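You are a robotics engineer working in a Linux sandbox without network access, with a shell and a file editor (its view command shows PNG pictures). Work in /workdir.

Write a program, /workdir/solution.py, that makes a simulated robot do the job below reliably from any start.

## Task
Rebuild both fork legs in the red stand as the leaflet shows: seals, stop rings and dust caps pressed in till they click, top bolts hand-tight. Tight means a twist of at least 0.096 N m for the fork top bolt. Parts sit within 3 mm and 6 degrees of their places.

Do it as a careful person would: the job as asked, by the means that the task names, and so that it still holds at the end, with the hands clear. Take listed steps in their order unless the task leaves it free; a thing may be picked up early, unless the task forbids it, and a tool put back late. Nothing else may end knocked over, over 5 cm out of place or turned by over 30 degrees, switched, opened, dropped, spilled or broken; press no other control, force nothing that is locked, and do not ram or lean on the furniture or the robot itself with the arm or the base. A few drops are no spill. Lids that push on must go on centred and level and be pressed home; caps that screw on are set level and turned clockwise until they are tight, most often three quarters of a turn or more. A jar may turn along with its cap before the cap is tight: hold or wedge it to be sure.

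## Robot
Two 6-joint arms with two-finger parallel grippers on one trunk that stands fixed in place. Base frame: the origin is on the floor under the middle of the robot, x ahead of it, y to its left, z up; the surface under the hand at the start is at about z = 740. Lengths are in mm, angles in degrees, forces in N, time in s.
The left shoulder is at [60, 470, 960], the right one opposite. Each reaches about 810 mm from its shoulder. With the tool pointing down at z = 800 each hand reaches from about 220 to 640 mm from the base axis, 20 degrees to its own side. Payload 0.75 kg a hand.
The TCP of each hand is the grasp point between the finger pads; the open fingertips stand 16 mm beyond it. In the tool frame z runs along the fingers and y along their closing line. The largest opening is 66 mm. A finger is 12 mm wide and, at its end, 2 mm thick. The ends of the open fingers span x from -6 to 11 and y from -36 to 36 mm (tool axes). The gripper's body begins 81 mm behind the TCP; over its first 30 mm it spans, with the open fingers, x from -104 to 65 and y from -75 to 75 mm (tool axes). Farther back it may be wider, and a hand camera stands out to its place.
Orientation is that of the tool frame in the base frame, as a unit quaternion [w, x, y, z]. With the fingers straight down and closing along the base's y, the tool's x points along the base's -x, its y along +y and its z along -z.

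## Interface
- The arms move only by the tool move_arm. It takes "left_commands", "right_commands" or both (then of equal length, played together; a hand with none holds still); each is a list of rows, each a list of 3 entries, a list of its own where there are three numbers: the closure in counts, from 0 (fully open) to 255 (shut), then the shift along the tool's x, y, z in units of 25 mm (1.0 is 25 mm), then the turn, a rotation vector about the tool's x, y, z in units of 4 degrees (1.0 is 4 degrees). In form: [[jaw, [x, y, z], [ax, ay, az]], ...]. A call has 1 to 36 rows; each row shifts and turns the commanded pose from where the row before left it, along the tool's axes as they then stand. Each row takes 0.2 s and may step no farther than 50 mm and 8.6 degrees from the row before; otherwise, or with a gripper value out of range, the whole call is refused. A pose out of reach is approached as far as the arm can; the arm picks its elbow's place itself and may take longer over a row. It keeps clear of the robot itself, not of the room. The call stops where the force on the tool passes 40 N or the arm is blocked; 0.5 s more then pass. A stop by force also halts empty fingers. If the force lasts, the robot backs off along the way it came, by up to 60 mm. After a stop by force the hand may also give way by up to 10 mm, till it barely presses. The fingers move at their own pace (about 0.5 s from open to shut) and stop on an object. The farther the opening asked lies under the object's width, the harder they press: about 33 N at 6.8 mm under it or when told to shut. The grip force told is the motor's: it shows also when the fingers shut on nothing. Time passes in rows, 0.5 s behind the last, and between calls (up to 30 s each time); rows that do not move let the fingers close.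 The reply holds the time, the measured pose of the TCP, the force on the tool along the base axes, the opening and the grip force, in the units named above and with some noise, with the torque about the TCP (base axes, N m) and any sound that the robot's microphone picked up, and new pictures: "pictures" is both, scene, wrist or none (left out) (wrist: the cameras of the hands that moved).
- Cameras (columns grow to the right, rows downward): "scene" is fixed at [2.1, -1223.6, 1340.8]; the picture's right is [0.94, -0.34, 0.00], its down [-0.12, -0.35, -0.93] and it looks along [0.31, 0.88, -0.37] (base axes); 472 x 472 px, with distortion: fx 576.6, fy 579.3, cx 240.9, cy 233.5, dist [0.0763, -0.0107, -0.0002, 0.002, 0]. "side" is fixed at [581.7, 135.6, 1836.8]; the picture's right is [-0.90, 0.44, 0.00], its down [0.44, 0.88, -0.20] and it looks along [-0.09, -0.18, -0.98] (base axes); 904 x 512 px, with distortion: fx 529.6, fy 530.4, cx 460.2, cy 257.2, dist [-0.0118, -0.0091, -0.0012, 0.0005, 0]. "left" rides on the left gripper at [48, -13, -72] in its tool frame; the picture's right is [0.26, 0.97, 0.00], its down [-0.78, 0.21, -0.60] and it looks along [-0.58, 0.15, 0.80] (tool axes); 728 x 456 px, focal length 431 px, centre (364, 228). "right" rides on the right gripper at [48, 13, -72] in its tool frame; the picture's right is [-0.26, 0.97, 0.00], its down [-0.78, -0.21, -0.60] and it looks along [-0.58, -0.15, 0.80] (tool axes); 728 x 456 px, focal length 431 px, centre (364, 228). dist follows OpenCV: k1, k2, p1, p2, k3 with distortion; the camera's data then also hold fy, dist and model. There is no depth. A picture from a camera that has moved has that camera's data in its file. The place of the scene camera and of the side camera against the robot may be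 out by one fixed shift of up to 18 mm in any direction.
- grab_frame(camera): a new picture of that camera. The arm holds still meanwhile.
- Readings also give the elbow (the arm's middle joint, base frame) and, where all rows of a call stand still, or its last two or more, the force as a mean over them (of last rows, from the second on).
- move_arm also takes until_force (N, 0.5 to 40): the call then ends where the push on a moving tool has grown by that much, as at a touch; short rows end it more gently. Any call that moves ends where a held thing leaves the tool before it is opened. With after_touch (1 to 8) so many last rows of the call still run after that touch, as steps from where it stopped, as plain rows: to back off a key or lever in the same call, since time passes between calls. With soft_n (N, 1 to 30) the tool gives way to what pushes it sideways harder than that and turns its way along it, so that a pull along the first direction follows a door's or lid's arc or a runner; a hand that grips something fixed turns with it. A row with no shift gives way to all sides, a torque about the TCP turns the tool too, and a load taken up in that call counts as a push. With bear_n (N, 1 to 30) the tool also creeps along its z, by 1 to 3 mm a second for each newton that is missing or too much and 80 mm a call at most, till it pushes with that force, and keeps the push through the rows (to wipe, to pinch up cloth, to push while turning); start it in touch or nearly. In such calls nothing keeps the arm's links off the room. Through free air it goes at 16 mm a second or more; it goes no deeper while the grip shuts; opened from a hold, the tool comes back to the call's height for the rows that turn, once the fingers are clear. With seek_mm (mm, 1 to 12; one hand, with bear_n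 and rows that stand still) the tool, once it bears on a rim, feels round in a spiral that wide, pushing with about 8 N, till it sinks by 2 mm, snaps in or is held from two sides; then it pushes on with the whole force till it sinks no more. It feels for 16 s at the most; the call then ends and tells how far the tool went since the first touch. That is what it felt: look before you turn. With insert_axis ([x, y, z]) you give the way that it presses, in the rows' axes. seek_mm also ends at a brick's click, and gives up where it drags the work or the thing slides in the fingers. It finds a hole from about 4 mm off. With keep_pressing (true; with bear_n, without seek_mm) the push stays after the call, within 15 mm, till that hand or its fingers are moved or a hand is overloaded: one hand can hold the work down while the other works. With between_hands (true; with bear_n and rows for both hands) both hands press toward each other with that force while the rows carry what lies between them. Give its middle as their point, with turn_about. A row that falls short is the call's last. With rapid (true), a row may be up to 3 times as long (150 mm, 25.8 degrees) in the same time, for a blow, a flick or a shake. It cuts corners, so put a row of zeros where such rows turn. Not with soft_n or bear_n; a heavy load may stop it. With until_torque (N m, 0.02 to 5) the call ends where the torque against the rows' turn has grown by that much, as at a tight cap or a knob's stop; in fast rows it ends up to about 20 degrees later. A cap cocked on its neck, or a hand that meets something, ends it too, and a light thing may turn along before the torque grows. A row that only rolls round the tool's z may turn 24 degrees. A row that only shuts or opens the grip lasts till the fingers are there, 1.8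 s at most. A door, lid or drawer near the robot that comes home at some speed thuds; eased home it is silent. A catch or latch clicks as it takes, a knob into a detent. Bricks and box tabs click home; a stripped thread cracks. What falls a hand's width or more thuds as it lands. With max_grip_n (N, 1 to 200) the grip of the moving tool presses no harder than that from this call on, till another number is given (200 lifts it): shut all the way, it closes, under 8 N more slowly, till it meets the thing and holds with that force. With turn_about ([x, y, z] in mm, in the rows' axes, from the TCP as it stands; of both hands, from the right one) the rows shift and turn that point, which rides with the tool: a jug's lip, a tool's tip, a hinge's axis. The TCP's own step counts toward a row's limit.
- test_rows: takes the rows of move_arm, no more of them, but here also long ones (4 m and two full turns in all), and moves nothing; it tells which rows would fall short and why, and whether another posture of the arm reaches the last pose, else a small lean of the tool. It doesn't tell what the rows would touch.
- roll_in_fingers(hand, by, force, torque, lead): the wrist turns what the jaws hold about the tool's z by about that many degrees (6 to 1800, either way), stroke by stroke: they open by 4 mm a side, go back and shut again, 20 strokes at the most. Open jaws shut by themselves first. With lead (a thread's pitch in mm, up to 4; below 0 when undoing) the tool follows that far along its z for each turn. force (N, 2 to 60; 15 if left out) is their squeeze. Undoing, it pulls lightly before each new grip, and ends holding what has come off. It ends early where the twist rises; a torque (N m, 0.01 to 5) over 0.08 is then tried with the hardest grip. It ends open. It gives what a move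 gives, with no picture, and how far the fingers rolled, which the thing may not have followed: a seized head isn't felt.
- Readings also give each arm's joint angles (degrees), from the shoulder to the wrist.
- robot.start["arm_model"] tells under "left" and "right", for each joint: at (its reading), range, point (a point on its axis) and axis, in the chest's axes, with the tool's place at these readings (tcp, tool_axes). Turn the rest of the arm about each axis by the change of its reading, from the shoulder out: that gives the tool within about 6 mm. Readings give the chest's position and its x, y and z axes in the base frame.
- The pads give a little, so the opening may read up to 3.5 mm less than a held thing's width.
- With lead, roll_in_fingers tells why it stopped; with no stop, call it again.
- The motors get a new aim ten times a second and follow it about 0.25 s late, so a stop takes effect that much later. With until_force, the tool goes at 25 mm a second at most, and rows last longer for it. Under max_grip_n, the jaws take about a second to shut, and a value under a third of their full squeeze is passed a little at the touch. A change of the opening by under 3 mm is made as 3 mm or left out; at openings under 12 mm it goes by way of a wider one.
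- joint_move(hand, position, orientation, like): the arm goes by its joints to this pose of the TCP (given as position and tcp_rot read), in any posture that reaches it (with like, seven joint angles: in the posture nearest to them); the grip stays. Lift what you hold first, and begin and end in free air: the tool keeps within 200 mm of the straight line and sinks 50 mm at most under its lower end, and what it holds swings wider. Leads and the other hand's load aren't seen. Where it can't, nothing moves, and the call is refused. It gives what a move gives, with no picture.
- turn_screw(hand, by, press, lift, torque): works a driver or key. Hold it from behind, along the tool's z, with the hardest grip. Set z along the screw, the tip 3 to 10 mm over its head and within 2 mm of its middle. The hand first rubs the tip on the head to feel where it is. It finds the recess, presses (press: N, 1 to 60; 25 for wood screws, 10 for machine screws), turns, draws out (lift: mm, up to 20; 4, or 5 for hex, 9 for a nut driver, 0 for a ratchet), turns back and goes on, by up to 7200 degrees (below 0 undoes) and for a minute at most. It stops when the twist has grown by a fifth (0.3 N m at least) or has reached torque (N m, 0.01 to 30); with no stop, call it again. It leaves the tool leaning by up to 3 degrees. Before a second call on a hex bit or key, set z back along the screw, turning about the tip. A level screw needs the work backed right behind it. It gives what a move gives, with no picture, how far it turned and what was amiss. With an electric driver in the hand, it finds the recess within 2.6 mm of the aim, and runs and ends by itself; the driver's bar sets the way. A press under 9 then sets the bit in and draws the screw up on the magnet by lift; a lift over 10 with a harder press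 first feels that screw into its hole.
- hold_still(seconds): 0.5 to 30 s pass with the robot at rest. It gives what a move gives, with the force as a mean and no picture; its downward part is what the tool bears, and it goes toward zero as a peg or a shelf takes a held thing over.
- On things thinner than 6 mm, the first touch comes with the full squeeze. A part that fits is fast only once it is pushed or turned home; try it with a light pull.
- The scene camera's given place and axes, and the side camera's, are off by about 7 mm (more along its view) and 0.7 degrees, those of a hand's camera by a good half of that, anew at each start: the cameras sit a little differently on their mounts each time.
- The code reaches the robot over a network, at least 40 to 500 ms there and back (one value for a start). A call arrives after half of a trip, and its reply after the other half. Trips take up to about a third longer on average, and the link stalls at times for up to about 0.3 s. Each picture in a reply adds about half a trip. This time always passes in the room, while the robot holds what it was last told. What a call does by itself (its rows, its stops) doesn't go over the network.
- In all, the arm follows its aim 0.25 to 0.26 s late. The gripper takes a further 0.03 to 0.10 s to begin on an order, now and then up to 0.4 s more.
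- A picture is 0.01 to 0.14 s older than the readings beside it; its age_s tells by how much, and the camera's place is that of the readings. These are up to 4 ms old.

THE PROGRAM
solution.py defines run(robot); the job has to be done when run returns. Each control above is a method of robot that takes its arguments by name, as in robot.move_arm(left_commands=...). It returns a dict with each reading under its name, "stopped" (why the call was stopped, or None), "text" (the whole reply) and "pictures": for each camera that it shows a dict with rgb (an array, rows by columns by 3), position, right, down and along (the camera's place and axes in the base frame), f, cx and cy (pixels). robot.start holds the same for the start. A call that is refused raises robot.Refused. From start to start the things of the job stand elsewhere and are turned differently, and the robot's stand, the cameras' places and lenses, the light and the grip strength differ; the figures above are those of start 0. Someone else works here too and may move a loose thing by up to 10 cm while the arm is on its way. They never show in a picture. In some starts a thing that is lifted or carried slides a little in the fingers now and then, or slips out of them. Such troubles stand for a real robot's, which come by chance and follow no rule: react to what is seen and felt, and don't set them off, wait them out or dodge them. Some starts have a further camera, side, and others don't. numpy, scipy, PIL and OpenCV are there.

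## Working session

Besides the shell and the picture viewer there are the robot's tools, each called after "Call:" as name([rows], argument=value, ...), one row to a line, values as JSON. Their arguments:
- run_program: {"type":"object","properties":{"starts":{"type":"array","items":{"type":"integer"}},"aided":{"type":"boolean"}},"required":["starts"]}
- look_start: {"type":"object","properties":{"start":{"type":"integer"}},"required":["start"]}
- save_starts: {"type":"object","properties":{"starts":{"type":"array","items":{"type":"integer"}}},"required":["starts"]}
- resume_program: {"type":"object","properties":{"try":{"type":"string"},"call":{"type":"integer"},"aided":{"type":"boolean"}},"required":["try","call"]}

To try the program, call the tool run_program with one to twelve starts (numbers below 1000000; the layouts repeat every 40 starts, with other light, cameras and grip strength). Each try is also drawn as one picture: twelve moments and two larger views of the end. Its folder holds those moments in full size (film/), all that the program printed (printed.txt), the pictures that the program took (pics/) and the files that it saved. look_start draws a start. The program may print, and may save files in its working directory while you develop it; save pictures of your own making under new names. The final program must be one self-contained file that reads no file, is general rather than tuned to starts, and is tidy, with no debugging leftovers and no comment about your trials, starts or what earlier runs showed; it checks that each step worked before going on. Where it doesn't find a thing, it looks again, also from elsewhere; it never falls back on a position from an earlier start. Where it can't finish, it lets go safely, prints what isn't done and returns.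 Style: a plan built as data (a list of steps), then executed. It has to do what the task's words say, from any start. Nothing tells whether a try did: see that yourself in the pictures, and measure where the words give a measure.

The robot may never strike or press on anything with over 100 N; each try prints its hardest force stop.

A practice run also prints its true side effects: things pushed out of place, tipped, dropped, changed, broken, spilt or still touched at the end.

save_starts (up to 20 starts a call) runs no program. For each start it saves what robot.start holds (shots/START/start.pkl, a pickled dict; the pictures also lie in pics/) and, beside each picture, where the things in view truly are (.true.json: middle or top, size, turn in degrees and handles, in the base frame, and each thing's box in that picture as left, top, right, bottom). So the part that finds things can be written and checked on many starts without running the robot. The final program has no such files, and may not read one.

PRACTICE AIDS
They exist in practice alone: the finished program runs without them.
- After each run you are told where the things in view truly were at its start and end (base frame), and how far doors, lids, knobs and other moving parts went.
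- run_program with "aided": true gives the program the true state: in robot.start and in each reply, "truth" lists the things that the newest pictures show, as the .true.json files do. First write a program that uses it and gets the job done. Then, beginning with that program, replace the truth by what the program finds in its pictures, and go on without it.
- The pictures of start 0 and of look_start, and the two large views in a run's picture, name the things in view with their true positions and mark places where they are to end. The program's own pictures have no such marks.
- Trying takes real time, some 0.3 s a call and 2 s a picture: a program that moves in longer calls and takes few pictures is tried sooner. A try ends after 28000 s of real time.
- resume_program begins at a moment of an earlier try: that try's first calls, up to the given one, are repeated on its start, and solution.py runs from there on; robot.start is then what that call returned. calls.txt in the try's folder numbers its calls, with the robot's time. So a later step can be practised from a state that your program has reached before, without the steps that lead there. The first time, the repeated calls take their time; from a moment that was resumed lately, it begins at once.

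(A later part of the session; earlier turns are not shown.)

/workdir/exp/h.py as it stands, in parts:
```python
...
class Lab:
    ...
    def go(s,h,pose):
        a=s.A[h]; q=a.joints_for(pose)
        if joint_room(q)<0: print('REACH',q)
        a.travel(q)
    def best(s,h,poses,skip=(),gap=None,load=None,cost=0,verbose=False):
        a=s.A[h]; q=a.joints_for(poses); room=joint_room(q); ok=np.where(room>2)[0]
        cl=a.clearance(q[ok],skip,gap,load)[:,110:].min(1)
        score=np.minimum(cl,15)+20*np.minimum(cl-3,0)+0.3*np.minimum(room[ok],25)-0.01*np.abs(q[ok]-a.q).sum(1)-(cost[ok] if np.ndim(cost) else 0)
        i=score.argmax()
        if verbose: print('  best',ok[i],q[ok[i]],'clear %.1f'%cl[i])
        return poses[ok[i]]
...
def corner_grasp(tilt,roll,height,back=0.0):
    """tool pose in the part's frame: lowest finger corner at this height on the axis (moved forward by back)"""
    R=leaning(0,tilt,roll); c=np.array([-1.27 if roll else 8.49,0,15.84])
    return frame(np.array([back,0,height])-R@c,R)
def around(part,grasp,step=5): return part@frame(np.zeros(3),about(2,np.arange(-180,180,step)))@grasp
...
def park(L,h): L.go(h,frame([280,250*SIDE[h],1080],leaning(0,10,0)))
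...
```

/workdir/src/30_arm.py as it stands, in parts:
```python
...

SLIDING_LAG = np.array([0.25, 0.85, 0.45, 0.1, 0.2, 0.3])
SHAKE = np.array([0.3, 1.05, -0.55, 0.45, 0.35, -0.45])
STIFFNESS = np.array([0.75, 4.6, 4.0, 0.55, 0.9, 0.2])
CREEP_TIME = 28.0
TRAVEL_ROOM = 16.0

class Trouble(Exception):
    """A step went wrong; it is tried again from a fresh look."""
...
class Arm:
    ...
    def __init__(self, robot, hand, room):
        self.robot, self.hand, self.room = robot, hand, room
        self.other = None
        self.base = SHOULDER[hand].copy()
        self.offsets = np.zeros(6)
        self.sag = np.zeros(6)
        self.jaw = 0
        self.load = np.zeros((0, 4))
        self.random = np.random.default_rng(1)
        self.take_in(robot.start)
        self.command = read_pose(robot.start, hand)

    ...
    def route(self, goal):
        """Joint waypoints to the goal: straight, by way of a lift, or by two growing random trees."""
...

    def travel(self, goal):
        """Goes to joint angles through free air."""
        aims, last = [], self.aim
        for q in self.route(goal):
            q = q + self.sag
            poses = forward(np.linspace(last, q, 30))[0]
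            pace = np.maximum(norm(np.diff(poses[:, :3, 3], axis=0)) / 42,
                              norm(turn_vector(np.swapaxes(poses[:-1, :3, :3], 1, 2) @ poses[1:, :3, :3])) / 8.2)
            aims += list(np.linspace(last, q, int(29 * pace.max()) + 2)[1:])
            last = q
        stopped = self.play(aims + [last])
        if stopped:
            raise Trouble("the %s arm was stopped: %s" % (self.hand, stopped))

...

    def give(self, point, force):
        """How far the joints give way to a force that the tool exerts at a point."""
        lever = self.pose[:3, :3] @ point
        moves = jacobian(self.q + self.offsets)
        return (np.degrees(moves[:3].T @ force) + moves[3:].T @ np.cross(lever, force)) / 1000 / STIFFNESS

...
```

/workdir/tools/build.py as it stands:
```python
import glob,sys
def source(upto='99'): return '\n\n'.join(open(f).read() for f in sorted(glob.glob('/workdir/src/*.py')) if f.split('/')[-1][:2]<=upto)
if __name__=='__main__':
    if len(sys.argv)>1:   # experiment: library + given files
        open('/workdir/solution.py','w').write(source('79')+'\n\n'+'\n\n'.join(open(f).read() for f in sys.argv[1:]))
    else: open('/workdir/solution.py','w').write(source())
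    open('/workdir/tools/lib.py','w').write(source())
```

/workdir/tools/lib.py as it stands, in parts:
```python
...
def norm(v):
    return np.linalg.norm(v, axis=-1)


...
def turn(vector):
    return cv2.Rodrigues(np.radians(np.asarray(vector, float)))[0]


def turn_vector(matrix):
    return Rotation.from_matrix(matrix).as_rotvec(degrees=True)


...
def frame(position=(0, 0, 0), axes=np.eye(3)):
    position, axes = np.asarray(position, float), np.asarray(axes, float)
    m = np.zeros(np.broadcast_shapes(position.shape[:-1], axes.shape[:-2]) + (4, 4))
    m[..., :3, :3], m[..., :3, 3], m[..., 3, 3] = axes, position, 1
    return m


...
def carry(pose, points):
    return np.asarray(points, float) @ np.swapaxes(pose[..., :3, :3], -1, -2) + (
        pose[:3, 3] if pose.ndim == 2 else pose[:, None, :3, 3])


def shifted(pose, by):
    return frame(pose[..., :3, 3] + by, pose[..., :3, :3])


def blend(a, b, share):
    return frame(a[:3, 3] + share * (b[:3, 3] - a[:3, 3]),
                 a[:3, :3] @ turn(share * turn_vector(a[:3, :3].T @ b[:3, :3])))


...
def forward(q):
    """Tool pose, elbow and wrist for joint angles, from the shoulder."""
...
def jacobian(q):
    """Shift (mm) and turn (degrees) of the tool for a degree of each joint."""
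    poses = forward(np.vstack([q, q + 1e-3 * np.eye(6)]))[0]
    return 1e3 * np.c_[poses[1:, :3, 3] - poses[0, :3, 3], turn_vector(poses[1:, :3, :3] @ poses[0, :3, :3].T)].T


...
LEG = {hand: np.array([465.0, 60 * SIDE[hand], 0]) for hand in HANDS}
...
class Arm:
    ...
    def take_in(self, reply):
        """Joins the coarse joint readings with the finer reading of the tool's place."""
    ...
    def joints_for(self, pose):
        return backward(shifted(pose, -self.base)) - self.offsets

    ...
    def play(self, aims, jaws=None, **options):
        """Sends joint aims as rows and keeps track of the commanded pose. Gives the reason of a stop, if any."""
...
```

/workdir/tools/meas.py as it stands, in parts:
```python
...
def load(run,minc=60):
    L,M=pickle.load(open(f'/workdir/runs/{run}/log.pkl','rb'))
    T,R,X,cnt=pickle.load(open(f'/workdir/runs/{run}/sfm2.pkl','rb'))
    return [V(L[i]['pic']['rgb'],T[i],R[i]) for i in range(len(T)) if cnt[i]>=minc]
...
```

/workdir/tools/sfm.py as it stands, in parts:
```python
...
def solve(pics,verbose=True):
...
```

Call:
run_program(starts=[0])

```text
start 0: the program ran to its end; ended at 63 s after 47 calls; force stops 0; side effects: none; picture: runs/024_start0/film.png
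truly, at the start (base frame, mm): backing washer middle [327.0, 135.0, 764.0], turned -90.0 degrees; chrome fork tube middle [564.0, 225.0, 768.0], turned 0.0 degrees; damper rod middle [394.0, 180.0, 761.0], turned 0.0 degrees; short fork spring middle [504.0, 200.0, 764.0], turned 0.0 degrees; spring spacer middle [312.0, 63.0, 762.0], turned -65.0 degrees; backing washer middle [327.0, -135.0, 764.0], turned -90.0 degrees; chrome fork tube middle [564.0, -225.0, 768.0], turned -180.0 degrees; damper rod middle [394.0, -180.0, 761.0], turned 180.0 degrees; short fork spring middle [504.0, -200.0, 764.0], turned 180.0 degrees; spring spacer middle [389.0, -430.0, 753.0], turned 122.0 degrees; fork oil seal middle [499.0, 313.0, 754.0], turned -107.0 degrees; wire stop ring middle [327.0, 270.0, 764.0], turned -90.0 degrees; fork dust cap middle [281.0, 209.0, 754.0], turned 61.0 degrees; fork top bolt middle [442.0, 270.0, 761.0], turned -159.0 degrees; fork oil seal middle [277.0, -294.0, 750.0], turned -59.0 degrees; wire stop ring middle [327.0, -270.0, 764.0], turned -90.0 degrees
truly, at the end (base frame, mm): backing washer middle [327.0, 135.0, 764.0], turned -90.0 degrees; chrome fork tube middle [564.0, 225.0, 768.0], turned 0.0 degrees; damper rod middle [394.0, 180.0, 761.0], turned 0.0 degrees; short fork spring middle [504.0, 200.0, 764.0], turned 0.0 degrees; spring spacer middle [312.0, 63.0, 762.0], turned -65.0 degrees; backing washer middle [327.0, -135.0, 764.0], turned -90.0 degrees; chrome fork tube middle [564.0, -225.0, 768.0], turned -180.0 degrees; damper rod middle [394.0, -180.0, 761.0], turned 180.0 degrees; short fork spring middle [504.0, -200.0, 764.0], turned 180.0 degrees; spring spacer middle [389.0, -430.0, 753.0], turned 122.0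 degrees; fork oil seal middle [499.0, 313.0, 754.0], turned -107.0 degrees; wire stop ring middle [327.0, 270.0, 764.0], turned -90.0 degrees; fork dust cap middle [281.0, 209.0, 754.0], turned 61.0 degrees; fork top bolt middle [442.0, 270.0, 761.0], turned -159.0 degrees; fork oil seal middle [277.0, -294.0, 750.0], turned -59.0 degrees; wire stop ring middle [327.0, -270.0, 764.0], turned -90.0 degrees
  best 24 [ -34.97   44.36   36.28  -30.08   47.05 -142.47] clear 40.0
```

```bash
cd /workdir && python3 - <<'EOF'
import pickle,numpy as np
L=pickle.load(open('runs/024_start0/hyst.pkl','rb'))
f=lambda v:' '.join('%4d'%round(100*x) for x in v)
for l in L: print(l[0][:5].ljust(5),f(l[2]-L[0][2]),'|',' '.join('%3d'%round(10*x) for x in (np.array(l[3])-L[0][3])),'|',np.round(np.array(l[4])-L[0][4],1))
print(L[0])
EOF
```

```text
start    0    0    0    0    0    0 |   0   0   0   0   0   0   0 | [0. 0. 0.]
still   -1   20  -10    7   10    2 |   0   2   0  -1  -1   1   0 | [ 0.1 -0.1 -2. ]
still    0   21   -9   11   12    2 |   0   2   0  -1  -1   1   0 | [ 0.2  0.  -2.3]
still    3   25  -16    7   25    2 |   0   3   0  -2  -1   2   0 | [ 0.1  0.3 -2.5]
still    3   30  -17    7   21    3 |   0   3   0  -2  -1   2   0 | [ 0.3  0.2 -3. ]
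tiny     3   32  -17    7   21    3 |   0   3   0  -2  -1   2   0 | [ 0.3  0.2 -3.2]
tiny     4   34  -19    8   24    6 |   0   3   0  -2  -1   2   0 | [ 0.4  0.2 -3.4]
tiny     4   37  -22    8   24    6 |   0   4   0  -2  -1   2   0 | [ 0.5  0.2 -3.5]
tiny     4   37  -20   10   22    1 |  -1   4   0  -2  -1   2   0 | [ 0.5  0.2 -3.7]
tiny     5   39  -19   10   22    2 |  -1   4   0  -2  -1   2   0 | [ 0.6  0.3 -3.9]
tiny     5   39  -19   10   22    2 |  -1   4   0  -2  -1   2   0 | [ 0.6  0.3 -4. ]
waist    3   42  -18   10   21    2 |  -1   4   0  -2  -1   2   0 | [ 0.5  0.1 -4.4]
waist    4   44  -19    7   25    4 |  -1   4   0  -2  -1   2   0 | [ 0.5  0.1 -4.6]
waist    4   48  -21    9   24   11 |  -1   5   0  -2  -1   2  -1 | [ 0.6  0.1 -4.9]
waist    6   46  -16    9   28   12 |  -1   5   0  -2  -1   2  -1 | [ 0.5  0.4 -5.2]
waist   11   45   -7   -1   22   30 |  -1   5   0  -1   0   2  -3 | [ 0.8  0.8 -5.5]
waist   14   49   -8   -1   28   33 |  -1   5   0  -1   0   2  -3 | [ 1.   1.  -6.1]
waist   14   52   -6   -3   23   32 |  -2   5   0  -1   0   2  -3 | [ 1.1  1.  -6.4]
waist   20   52   -4  -11   24   41 |  -2   5   0  -1   1   2  -4 | [ 1.3  1.4 -6.5]
waist   22   51   61  -24   12   70 |  -2   5   0   6   2   1  -7 | [  0.9   1.9 -10.9]
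waist   26   50   72  -31   11   72 |  -3   5   0   7   3   1  -7 | [  0.9   2.2 -11.5]
roll    28   51   71  -27   13   73 |  -3   5   0   7   3   1  -7 | [  1.2   2.5 -11.7]
roll    30   50   72  -27   14   73 |  -3   5   0   7   3   1  -7 | [  1.3   2.7 -11.7]
roll    31   47   74  -26   17   73 |  -3   5   0   7   3   1  -7 | [  1.2   2.9 -11.6]
roll    32   48   74  -26   17   74 |  -3   5   0   7   3   1  -7 | [  1.3   3.  -11.6]
roll    34   48   74  -26   17   74 |  -3   5   0   7   3   1  -7 | [  1.4   3.1 -11.7]
roll    35   49   74  -26   16   74 |  -3   5   0   7   3   1  -7 | [  1.5   3.2 -11.8]
roll    35   49   84  -37  -16  116 |  -4   5   0   8   4  -2 -11 | [  2.1   3.  -11.7]
roll    37   49   89  -41  -14  119 |  -4   5   0   9   4  -2 -11 | [  2.1   3.1 -12. ]
roll    36   49   94  -37  -15  114 |  -4   5   0   9   4  -2 -11 | [  2.    3.2 -12.5]
roll    37   48  100  -38  -18  115 |  -4   5   0  10   4  -2 -11 | [  2.1   3.3 -12.7]
elbow   38   47  141  -50  -44  145 |  -4   5   0  14   5  -5 -14 | [  2.1   3.4 -15. ]
elbow   38   41  183  -56  -58  182 |  -4   4   0  18   6  -6 -18 | [  1.8   3.7 -17.2]
elbow   40   43  185  -60  -57  182 |  -4   4   0  18   6  -6 -18 | [  1.8   3.8 -17.6]
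elbow   40   39  195  -61  -64  183 |  -4   4   0  19   6  -7 -18 | [  1.8   3.9 -17.7]
elbow   39   44  162  -29  -15  154 |  -4   5   0  16   3  -2 -15 | [  1.4   4.3 -17.2]
elbow   41   47  150  -29   -8  152 |  -4   5   0  15   3  -1 -15 | [  1.5   4.3 -16.8]
elbow   41   47  147  -35  -11  147 |  -4   5   0  15   3  -1 -15 | [  1.6   4.1 -16.4]
elbow   42   44  161  -29  -18  154 |  -4   4   0  16   3  -2 -15 | [  1.8   4.5 -17.1]
elbow   42   48  159  -29  -17  155 |  -4   5   0  16   3  -2 -15 | [  1.8   4.5 -17.4]
elbow   42   47  160  -31  -19  151 |  -4   5   0  16   3  -2 -15 | [  1.8   4.5 -17.3]
('start', array([0., 0., 0., 0., 0., 0.]), array([ 0.03576899, -0.10378672, -0.77032613, -0.11624548,  0.37689021,
       -0.50149278]), [34.2, 46.8, 0.0, 37.0, 29.2, 48.4, 141.8], [601.2, 14.3, 1039.2], [0.226, 0.76, -0.46, 0.4], [-12.4, 8.1, -1.2])
```

```bash
cd /workdir && export OMP_NUM_THREADS=1 && cat > exp/e12.py <<'EOF'
def run(robot):
    L=Lab(robot); h='left'; a=L.A[h]; park(L,'right'); log=[]
    def rec(tag): log.append((tag,0,a.q.copy(),a.reply['left_joint angles'],a.reply['left_position'],a.reply['left_tcp_rot'],a.reply['left_contact_force']))
    def raw(sh,tu):
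        a.take_in(L.robot.move_arm(left_commands=[[0,(np.array(sh)@a.command[:3,:3]/25).tolist(),(np.array(tu)/4).tolist()]])); a.command=frame(a.command[:3,3]+sh,a.command[:3,:3]@turn(tu))
    raw([0,0,0],[0,0,2]); rec('start')
    for i in range(20): raw([0,0,0],[0,0,.1]); rec('roll')
    T=L.best(h,around(frame([600,0,1075]),corner_grasp(60,180,-3,3)),verbose=True); L.go(h,T)
    for i in range(4): raw([-2,2,-2],[0,0,0])
    rec('start')
    for i in range(16): raw([-.2,.2,-.2],[0,0,0]); rec('shift')
    pickle.dump(log,open('hyst.pkl','wb'))
EOF
python3 tools/build.py exp/h.py exp/e12.py
```

```text
(no output)
```

Call:
run_program(starts=[0])

```text
start 0: the program ran to its end; ended at 54 s after 43 calls; force stops 0; side effects: none; picture: runs/025_start0/film.png
truly, at the start (base frame, mm): backing washer middle [327.0, 135.0, 764.0], turned -90.0 degrees; chrome fork tube middle [564.0, 225.0, 768.0], turned 0.0 degrees; damper rod middle [394.0, 180.0, 761.0], turned 0.0 degrees; short fork spring middle [504.0, 200.0, 764.0], turned 0.0 degrees; spring spacer middle [312.0, 63.0, 762.0], turned -65.0 degrees; backing washer middle [327.0, -135.0, 764.0], turned -90.0 degrees; chrome fork tube middle [564.0, -225.0, 768.0], turned -180.0 degrees; damper rod middle [394.0, -180.0, 761.0], turned 180.0 degrees; short fork spring middle [504.0, -200.0, 764.0], turned 180.0 degrees; spring spacer middle [389.0, -430.0, 753.0], turned 122.0 degrees; fork oil seal middle [499.0, 313.0, 754.0], turned -107.0 degrees; wire stop ring middle [327.0, 270.0, 764.0], turned -90.0 degrees; fork dust cap middle [281.0, 209.0, 754.0], turned 61.0 degrees; fork top bolt middle [442.0, 270.0, 761.0], turned -159.0 degrees; fork oil seal middle [277.0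, -294.0, 750.0], turned -59.0 degrees; wire stop ring middle [327.0, -270.0, 764.0], turned -90.0 degrees
truly, at the end (base frame, mm): backing washer middle [327.0, 135.0, 764.0], turned -90.0 degrees; chrome fork tube middle [564.0, 225.0, 768.0], turned 0.0 degrees; damper rod middle [394.0, 180.0, 761.0], turned 0.0 degrees; short fork spring middle [504.0, 200.0, 764.0], turned 0.0 degrees; spring spacer middle [312.0, 63.0, 762.0], turned -65.0 degrees; backing washer middle [327.0, -135.0, 764.0], turned -90.0 degrees; chrome fork tube middle [564.0, -225.0, 768.0], turned -180.0 degrees; damper rod middle [394.0, -180.0, 761.0], turned 180.0 degrees; short fork spring middle [504.0, -200.0, 764.0], turned 180.0 degrees; spring spacer middle [389.0, -430.0, 753.0], turned 122.0 degrees; fork oil seal middle [499.0, 313.0, 754.0], turned -107.0 degrees; wire stop ring middle [327.0, 270.0, 764.0], turned -90.0 degrees; fork dust cap middle [281.0, 209.0, 754.0], turned 61.0 degrees; fork top bolt middle [442.0, 270.0, 761.0], turned -159.0 degrees; fork oil seal middle [277.0, -294.0, 750.0], turned -59.0 degrees; wire stop ring middle [327.0, -270.0, 764.0], turned -90.0 degrees
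  best 24 [ -34.97   44.36   36.28  -30.08   47.05 -142.47] clear 40.0
```

```bash
cd /workdir && python3 - <<'EOF'
import pickle,numpy as np
L=pickle.load(open('runs/025_start0/hyst.pkl','rb'))
f=lambda v:' '.join('%4d'%round(100*x) for x in v)
for l in L:
    if l[0]=='start': b=l
    print(l[0][:5].ljust(5),f(l[2]-b[2]),'|',np.round(np.array(l[4])-b[4],1))
EOF
```

```text
start    0    0    0    0    0    0 | [0. 0. 0.]
roll     2   -4   20   -5  -11    5 | [-0.2  0.2 -0.7]
roll     2   -4   22   -5  -11    6 | [-0.2  0.3 -0.8]
roll     3   -2   21   -6   -6   49 | [-0.2  0.4 -0.9]
roll     4   -4   23   -6   -8   49 | [-0.1  0.4 -0.9]
roll     4   -4   23   -6   -8   49 | [-0.1  0.4 -0.9]
roll     4   -4   23   -6   -8   49 | [-0.1  0.4 -0.9]
roll     3   -4   23   -6   -8   49 | [-0.2  0.4 -0.9]
roll     4   -5   25   -9  -11   81 | [-0.2  0.4 -0.9]
roll     4   -5   25   -9  -11   81 | [-0.2  0.4 -0.9]
roll     4   -5   23   -9  -11   86 | [-0.2  0.3 -0.8]
roll     6   -7   23  -12  -14   87 | [-0.1  0.3 -0.7]
roll     2   -7   20   -5  -12  118 | [-0.1  0.2 -0.5]
roll     3   -5   15   -4   -9  119 | [ 0.   0.2 -0.4]
roll     3   -4   13   -4  -10  118 | [ 0.   0.1 -0.4]
roll     6   -5   12    1   -4  147 | [ 0.3  0.5 -0.3]
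roll     3   -1    7    5   -6  146 | [ 0.4  0.2 -0.3]
roll     0    1    1   12    1  149 | [ 0.3  0.2 -0.1]
roll     1    0   -1    9   -3  182 | [0.4 0.1 0. ]
roll     2    1    2    5   -3  182 | [ 0.3  0.1 -0.2]
roll     2    0    6    5   -7  182 | [ 0.3  0.1 -0.3]
start    0    0    0    0    0    0 | [0. 0. 0.]
shift    2   -6    5    0   -1   -2 | [0.1 0.3 0.3]
shift    4  -10   10   -1   -5   -1 | [0.1 0.5 0.5]
shift    6  -13   11   -1   -3   -1 | [0.2 0.8 0.8]
shift    7  -37   84  -23  -35   36 | [-0.5  1.4 -1.1]
shift    7  -42   91  -23  -38   37 | [-0.5  1.5 -0.9]
shift    8  -43   88  -36  -37   47 | [-0.5  1.4 -0.4]
shift   10  -64  154  -52  -68   67 | [-1.   2.1 -2.2]
shift   11  -71  161  -53  -70   67 | [-1.   2.3 -1.8]
shift   11  -75  159  -52  -72   67 | [-1.   2.3 -1.2]
shift   13  -93  199  -70  -82   87 | [-1.6  2.7 -1.6]
shift   14  -96  200  -70  -80   87 | [-1.6  2.9 -1.4]
shift   15 -102  208  -70  -83   88 | [-1.6  3.1 -1.2]
shift   17 -123  277 -107 -116  134 | [-2.3  3.5 -3. ]
shift   18 -128  283 -113 -118  136 | [-2.4  3.7 -2.7]
shift   19 -134  293 -113 -119  137 | [-2.5  3.9 -2.7]
shift   19 -138  292 -109 -119  137 | [-2.5  4.  -2.3]
```

```bash
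cd /workdir && export OMP_NUM_THREADS=1 && cat > exp/e12.py <<'EOF'
def run(robot):
    L=Lab(robot); h='left'; a=L.A[h]; park(L,'right'); log=[]
    W=np.array([.3,1.,.6,.4,.4,.45]); TW=np.array([0,0,0,0,0,.8])
    for base,t in ((frame([600,0,1075]),60),(frame(LEG[h]+Z*1085),60),(frame([330,250,790]),40)):
        T=L.best(h,around(base,corner_grasp(t,180,-3,3))); L.go(h,T); c=a.joints_for(T); last=c
        for k in list(np.arange(1,2.6,.25))+list(np.arange(1,-2.6,-.5))+[2.,-2.]:
            aim=c+k*W; n=3 if abs(aim-last).max()<1 else 9
            a.play([q+TW*(i%2) for i,q in enumerate(list(np.linspace(last,aim,n+1)[1:])+[aim]*2)]); last=aim; log.append((k,aim-c,a.q-c,c))
    pickle.dump(log,open('hyst.pkl','wb'))
EOF
python3 tools/build.py exp/h.py exp/e12.py
```

```text
(no output)
```

Call:
run_program(starts=[0])

```text
start 0: the program ran to its end; ended at 128 s after 55 calls; force stops 0; side effects: none; picture: runs/026_start0/film.png
truly, at the start (base frame, mm): backing washer middle [327.0, 135.0, 764.0], turned -90.0 degrees; chrome fork tube middle [564.0, 225.0, 768.0], turned 0.0 degrees; damper rod middle [394.0, 180.0, 761.0], turned 0.0 degrees; short fork spring middle [504.0, 200.0, 764.0], turned 0.0 degrees; spring spacer middle [312.0, 63.0, 762.0], turned -65.0 degrees; backing washer middle [327.0, -135.0, 764.0], turned -90.0 degrees; chrome fork tube middle [564.0, -225.0, 768.0], turned -180.0 degrees; damper rod middle [394.0, -180.0, 761.0], turned 180.0 degrees; short fork spring middle [504.0, -200.0, 764.0], turned 180.0 degrees; spring spacer middle [389.0, -430.0, 753.0], turned 122.0 degrees; fork oil seal middle [499.0, 313.0, 754.0], turned -107.0 degrees; wire stop ring middle [327.0, 270.0, 764.0],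 turned -90.0 degrees; fork dust cap middle [281.0, 209.0, 754.0], turned 61.0 degrees; fork top bolt middle [442.0, 270.0, 761.0], turned -159.0 degrees; fork oil seal middle [277.0, -294.0, 750.0], turned -59.0 degrees; wire stop ring middle [327.0, -270.0, 764.0], turned -90.0 degrees
truly, at the end (base frame, mm): backing washer middle [327.0, 135.0, 764.0], turned -90.0 degrees; chrome fork tube middle [564.0, 225.0, 768.0], turned 0.0 degrees; damper rod middle [394.0, 180.0, 761.0], turned 0.0 degrees; short fork spring middle [504.0, 200.0, 764.0], turned 0.0 degrees; spring spacer middle [312.0, 63.0, 762.0], turned -65.0 degrees; backing washer middle [327.0, -135.0, 764.0], turned -90.0 degrees; chrome fork tube middle [564.0, -225.0, 768.0], turned -180.0 degrees; damper rod middle [394.0, -180.0, 761.0], turned 180.0 degrees; short fork spring middle [504.0, -200.0, 764.0], turned 180.0 degrees; spring spacer middle [389.0, -430.0, 753.0], turned 122.0 degrees; fork oil seal middle [499.0, 313.0, 754.0], turned -107.0 degrees; wire stop ring middle [327.0, 270.0, 764.0], turned -90.0 degrees; fork dust cap middle [281.0, 209.0, 754.0], turned 61.0 degrees; fork top bolt middle [442.0, 270.0, 761.0], turned -159.0 degrees; fork oil seal middle [277.0, -294.0, 750.0], turned -59.0 degrees; wire stop ring middle [327.0, -270.0, 764.0], turned -90.0 degrees
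```

```bash
cd /workdir && python3 - <<'EOF'
import pickle,numpy as np
L=pickle.load(open('runs/026_start0/hyst.pkl','rb')); n=len(L)//3
f=lambda v:' '.join('%4d'%round(100*x) for x in v)
for i in range(n): print('%5.2f'%L[i][0],' || '.join(f(L[i+k*n][1]-L[i+k*n][2]) for k in range(3)))
EOF
```

```text
 1.00   -1  -22   84  -12  -62   12 ||  -26  -41  -12   64  -18  -67 ||  -31   60  -16   26  -52  -83
 1.25    0    0   -3   34  -12    2 ||  -29  -12  -30   53  -44  -62 ||  -31   79   -6   24  -41  -73
 1.50   -2   24   12   34  -30  -19 ||  -39   12  -18   64  -43  -72 ||  -37   62    3   38  -61 -112
 1.75  -16   31  -24   58    0  -38 ||  -29   35  -47   41  -21  -31 ||  -31   74    2    6  -47  -41
 2.00  -10   29  -35   61    2  -64 ||  -29   56  -61  100  -23 -113 ||  -24   78   16   25  -40 -104
 2.25  -11    9    8   36  -46  -33 ||  -27   71  -44   82  -18 -104 ||  -39   51   19   38  -59  -61
 2.50   -6    4   16    7  -32   14 ||  -34   80  -57   82   -9 -122 ||  -39   64   19   11  -55  -67
 1.00  -31 -144   -7   21  -17  -27 ||  -74  -70  -96   61  -68 -108 ||  -65  -81  -33   23  -70  -67
 0.50  -35 -190  -35   61   -5  -52 ||  -64 -115 -101   64  -59  -57 ||  -68 -126  -38    6  -84  -59
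 0.00  -38 -224   14   35  -52  -27 ||  -66 -108 -118   74  -41  -93 ||  -61 -124  -37   46  -84 -101
-0.50  -33 -177  -68   80    6  -68 ||  -64 -116 -108   62  -52 -118 ||  -49 -109  -34    3  -80  -67
-1.00  -35 -189  -44   50   11  -43 ||  -67 -107  -95   83  -52  -78 ||  -57 -121  -29   23  -90  -77
-1.50  -33 -182  -64   46   10  -65 ||  -67 -125  -87   56  -59  -86 ||  -46 -114  -26   23  -78  -81
-2.00  -38 -219    6   32  -39   -6 ||  -74 -117  -96   77  -70 -118 ||  -63 -123  -36    5 -105  -54
-2.50  -41 -200  -15   42   -4  -31 ||  -59 -106  -77   35  -47  -53 ||  -72 -115  -36   12 -106  -83
 2.00   -8   39  -29   62    4  -55 ||  -36   87  -51   74  -44  -80 ||  -36   63   28    7  -62  -68
-2.00  -47 -190  -36   53  -30  -63 ||  -70 -105  -95   51  -71  -62 ||  -48 -110  -25   14  -64  -40
```

```bash
cd /workdir && export OMP_NUM_THREADS=1
python3 - <<'EOF'
p='src/30_arm.py'; s=open(p).read()
s=s.replace('''SLIDING_LAG = np.array([0.25, 0.85, 0.45, 0.1, 0.2, 0.3])
SHAKE = np.array([0.3, 1.05, -0.55, 0.45, 0.35, -0.45])
''','''USUAL_PLAY = np.array([0.16, 0.9, 0.25, 0.12, 0.17, 0.1])
USUAL_SAG = np.array([0, -0.4, -0.2, 0, -0.15, 0])
''').replace("CREEP_TIME = 28.0\n","")
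s=s.replace("        self.sag = np.zeros(6)\n","        self.sag, self.slack, self.heading = USUAL_SAG.copy(), USUAL_PLAY.copy(), np.zeros(6)\n")
a=s.index("    def travel(self"); b=s.index("    def give(self")
s=s[:a]+'''    def follow(self, path, **options):
        """Leads the joints along a path. Each aim runs ahead by the slack that friction leaves, and by the sag."""
        start = self.q
        moves = np.diff(np.vstack([start, path]), axis=0)
        ways = np.sign(moves) * (np.abs(moves) * len(path) > 0.02)
        aims = list(path + self.sag + ways * self.slack)
        aims[-1] += 0.4 * self.slack * [0, ways[-1, 1] == 0, 0, 0, 0, 0]
        stopped = self.play([(self.aim + aims[0]) / 2] + aims + [aims[-1]] * 2 + [path[-1] + self.sag], **options)
        way = ways[-1]
        short = (path[-1] - self.q) * np.abs(way)
        short += 0.04 * way * ((self.q - start) * way < 0.015)
        if not stopped:
            reverse = (way * self.heading < 0) & (np.abs(path[-1] - start) < 2)
            self.slack = np.clip(self.slack + 0.3 * short * way * reverse, 0.6 * USUAL_PLAY, 1.7 * USUAL_PLAY)
            self.sag = self.sag + np.clip(np.where(reverse, 0.4, 0.7) * short, -0.7, 0.7)
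        self.heading = np.where(way == 0, self.heading, way)
        return stopped

    def travel(self, goal):
        """Goes to joint angles through free air."""
        drift = 0.6 * (self.sag - USUAL_SAG)
        self.command, self.sag = forward(self.aim - drift)[0], self.sag - drift
        path = [self.q]
        for q in self.route(goal):
            poses = forward(np.linspace(path[-1], q, 30))[0]
            pace = np.maximum(norm(np.diff(poses[:, :3, 3], axis=0)) / 42,
                              norm(turn_vector(np.swapaxes(poses[:-1, :3, :3], 1, 2) @ poses[1:, :3, :3])) / 8.0)
            path += list(np.linspace(path[-1], q, int(29 * pace.max()) + 2)[1:])
        stopped = self.follow(np.array(path[1:-1] + [goal + share * (path[-2] - goal) for share in (0.4, 0.1, 0)]))
        if stopped:
            raise Trouble("the %s arm was stopped: %s" % (self.hand, stopped))

    def glide(self, goal, pace=8.0, **options):
        """Goes straight to a pose, at so many mm a row."""
        start = self.pose
        count = int(max(norm(goal[:3, 3] - start[:3, 3]) / pace,
                        norm(turn_vector(start[:3, :3].T @ goal[:3, :3])) / 5)) + 1
        shares = np.r_[np.arange(1, count), count - 0.3, count] / count
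        return self.follow(self.joints_for(np.array([blend(start, goal, share) for share in shares])), **options)

    def settle(self, goal, point=np.zeros(3), within=0.5, height=1.0, lean=0.7, tries=12):
        """Nudges as few joints as will do till a point of the tool is where the goal pose has it."""
        for _ in range(tries):
            pose = self.pose
            miss = np.r_[carry(goal, point) - carry(pose, point), turn_vector(goal[:3, :3] @ pose[:3, :3].T)]
            if norm(miss[:2]) < within and abs(miss[2]) < height and norm(miss[3:]) < lean:
                return True
            moves = jacobian(self.q + self.offsets)
            moves[:3] += np.cross(np.radians(moves[3:].T), pose[:3, :3] @ point).T
            weight = 1 / np.array([within, within, height, lean, lean, lean])
            best = None
            for used in itertools.product((0, 1), repeat=6):
                m = moves * weight[:, None] * used
                change = np.linalg.solve(m.T @ m + np.eye(6), m.T @ (miss * weight))
                cost = ((m @ change - miss * weight) ** 2).sum() + change @ change + (0.04 * norm(m.T)) @ (0.04 * norm(m.T))
                best = (cost, change) if best is None or cost < best[0] else best
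            if self.follow(self.q + best[1][None]):
                break
        return False

'''+s[b:]
open(p,'w').write(s)
EOF
cat > exp/e12.py <<'EOF'
def run(robot):
    L=Lab(robot); h='left'; a=L.A[h]; park(L,'right'); pt=np.array([0,0,12.]); rng=np.random.default_rng(0)
    follow=a.follow; out=[]; G=[None]
    def spy(*x,**k):
        r=follow(*x,**k); out.append('%.1f,%.1f,%.1f'%tuple(carry(a.pose,pt)-carry(G[0],pt))); return r
    a.follow=spy
    for base,t in ((frame(LEG[h]+Z*1085),60),(frame([600,0,1075]),80),(frame([330,250,790]),40)):
        T=L.best(h,around(base,corner_grasp(t,180,-3,3)),verbose=True); G[0]=T; L.go(h,T)
        for k in range(4):
            if k: G[0]=shifted(T,rng.normal(0,1.5,3)-Z*20*(k==3))
            if k==3: a.glide(G[0])
            ok=a.settle(G[0],pt,.3,.7); print(ok,' | '.join(out)); out.clear()
        print(a.sag,a.slack)
EOF
python3 tools/build.py exp/h.py exp/e12.py
```

```text
(no output)
```

Call:
run_program(starts=[0])

```text
start 0: the program ran to its end; ended at 211 s after 102 calls; force stops 0; side effects: none; picture: runs/027_start0/film.png
truly, at the start (base frame, mm): backing washer middle [327.0, 135.0, 764.0], turned -90.0 degrees; chrome fork tube middle [564.0, 225.0, 768.0], turned 0.0 degrees; damper rod middle [394.0, 180.0, 761.0], turned 0.0 degrees; short fork spring middle [504.0, 200.0, 764.0], turned 0.0 degrees; spring spacer middle [312.0, 63.0, 762.0], turned -65.0 degrees; backing washer middle [327.0, -135.0, 764.0], turned -90.0 degrees; chrome fork tube middle [564.0, -225.0, 768.0], turned -180.0 degrees; damper rod middle [394.0, -180.0, 761.0], turned 180.0 degrees; short fork spring middle [504.0, -200.0, 764.0], turned 180.0 degrees; spring spacer middle [389.0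, -430.0, 753.0], turned 122.0 degrees; fork oil seal middle [499.0, 313.0, 754.0], turned -107.0 degrees; wire stop ring middle [327.0, 270.0, 764.0], turned -90.0 degrees; fork dust cap middle [281.0, 209.0, 754.0], turned 61.0 degrees; fork top bolt middle [442.0, 270.0, 761.0], turned -159.0 degrees; fork oil seal middle [277.0, -294.0, 750.0], turned -59.0 degrees; wire stop ring middle [327.0, -270.0, 764.0], turned -90.0 degrees
truly, at the end (base frame, mm): backing washer middle [327.0, 135.0, 764.0], turned -90.0 degrees; chrome fork tube middle [564.0, 225.0, 768.0], turned 0.0 degrees; damper rod middle [394.0, 180.0, 761.0], turned 0.0 degrees; short fork spring middle [504.0, 200.0, 764.0], turned 0.0 degrees; spring spacer middle [312.0, 63.0, 762.0], turned -65.0 degrees; backing washer middle [327.0, -135.0, 764.0], turned -90.0 degrees; chrome fork tube middle [564.0, -225.0, 768.0], turned -180.0 degrees; damper rod middle [394.0, -180.0, 761.0], turned 180.0 degrees; short fork spring middle [504.0, -200.0, 764.0], turned 180.0 degrees; spring spacer middle [389.0, -430.0, 753.0], turned 122.0 degrees; fork oil seal middle [499.0, 313.0, 754.0], turned -107.0 degrees; wire stop ring middle [327.0, 270.0, 764.0], turned -90.0 degrees; fork dust cap middle [281.0, 209.0, 754.0], turned 61.0 degrees; fork top bolt middle [442.0, 270.0, 761.0], turned -159.0 degrees; fork oil seal middle [277.0, -294.0, 750.0], turned -59.0 degrees; wire stop ring middle [327.0, -270.0, 764.0], turned -90.0 degrees
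  best 16 [-27.96  28.57  62.1  -58.11  75.2  -96.71] clear 40.0
True 1.9,-0.1,1.2 | 0.2,0.4,-1.0 | 0.2,0.3,-0.6 | -0.6,-0.1,0.7 | -0.5,-0.0,0.9 | -0.6,0.2,1.0 | 0.7,0.4,-1.2 | 1.2,1.3,-2.1 | 0.1,0.1,-0.4
True -0.1,-0.1,0.4
False -0.1,0.5,1.2 | -0.3,-0.3,1.9 | 0.7,0.3,0.4 | 0.1,-0.4,-0.0 | 0.4,0.5,0.4 | -0.5,0.3,-0.4 | 0.2,0.1,0.5 | 0.3,-0.1,1.8 | 1.3,-0.3,0.0 | -0.6,0.4,-0.4 | 0.5,-0.4,-0.1 | -0.2,-0.1,-2.0
True -0.0,0.6,-0.9 | -0.0,0.5,-0.5 | -0.0,-0.3,0.9 | -0.4,0.5,-3.6 | 1.3,-0.6,3.7 | 0.3,-0.3,1.4 | -0.8,0.5,-2.0 | -0.1,0.2,-0.2
[-0.22 -0.67 -0.25  0.48 -0.33 -0.22] [0.18 1.   0.29 0.2  0.28 0.11]
  best 22 [-30.49  42.43  53.27 -80.33  40.42 -91.46] clear 40.0
False 0.2,-0.5,0.1 | 1.2,0.0,-0.3 | -0.7,-0.4,-1.6 | 0.8,0.1,-1.6 | -0.2,-0.6,3.0 | 0.6,0.2,0.7 | 0.3,0.4,-2.1 | 0.0,-0.3,4.1 | 0.1,0.2,1.4 | 0.1,0.3,1.6 | -0.1,-0.2,2.0 | 0.0,0.3,0.1 | 0.4,0.1,-1.3
False 0.5,0.2,-0.7 | -0.7,-0.2,-0.7 | 0.4,0.2,-0.0 | -0.7,-0.1,-0.1 | 0.5,0.2,0.4 | 0.4,0.0,0.6 | 0.4,0.3,-0.8 | -1.1,-0.4,0.1 | 0.8,0.2,-0.1 | -0.2,-0.2,2.2 | 0.5,0.8,-2.4 | -0.1,-0.5,5.3
False -0.4,-0.0,-1.7 | 0.7,0.3,-1.0 | -0.1,-0.3,1.9 | -0.1,-0.2,1.7 | 0.3,0.5,-3.3 | -0.4,-0.3,2.7 | -0.0,0.4,-1.3 | 0.2,0.0,1.1 | 0.0,0.2,0.3 | 0.1,0.3,0.3 | -0.1,-0.0,1.6 | -0.1,0.1,-0.2
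True 0.6,0.2,0.9 | 0.2,0.6,-1.2 | -0.0,-0.4,0.0 | 0.8,-0.1,-0.5 | 0.4,0.0,-0.2 | 0.1,-0.1,1.1 | 0.1,0.2,-0.8 | -0.4,0.2,-1.9 | -0.1,0.2,-0.9 | -0.2,-0.1,0.7 | -0.2,0.2,-0.3
[-0.08 -1.02  0.2  -0.23 -0.01  0.4 ] [0.18 1.21 0.23 0.12 0.17 0.06]
  best 18 [-17.75  19.24 135.01 -74.49  40.04 -39.19] clear 40.0
True 0.8,-1.0,3.6 | -1.3,-0.1,-0.4 | 3.5,-0.8,5.4 | -0.5,-0.4,0.0 | 0.8,-0.7,0.4 | 0.2,-0.3,-0.1 | 0.6,-0.4,0.3 | 0.2,-0.1,-0.1
True 0.5,-0.3,0.0 | 1.2,-0.7,0.4 | 0.3,-0.1,0.2 | -0.4,0.5,-0.3 | 0.9,-0.3,0.7 | 0.2,-0.1,0.2
True -0.3,-0.7,-0.0 | -0.7,-0.3,-0.2 | 0.0,-0.1,0.0
True 1.1,-0.2,1.0 | 0.3,-0.3,0.7 | 0.4,-0.4,-0.4 | 0.2,-0.3,0.3 | -0.3,-0.0,0.1 | 0.1,-0.1,0.1
[ 0.12  0.16 -0.13  0.14 -0.52  0.09] [0.18 0.89 0.22 0.13 0.12 0.1 ]
```

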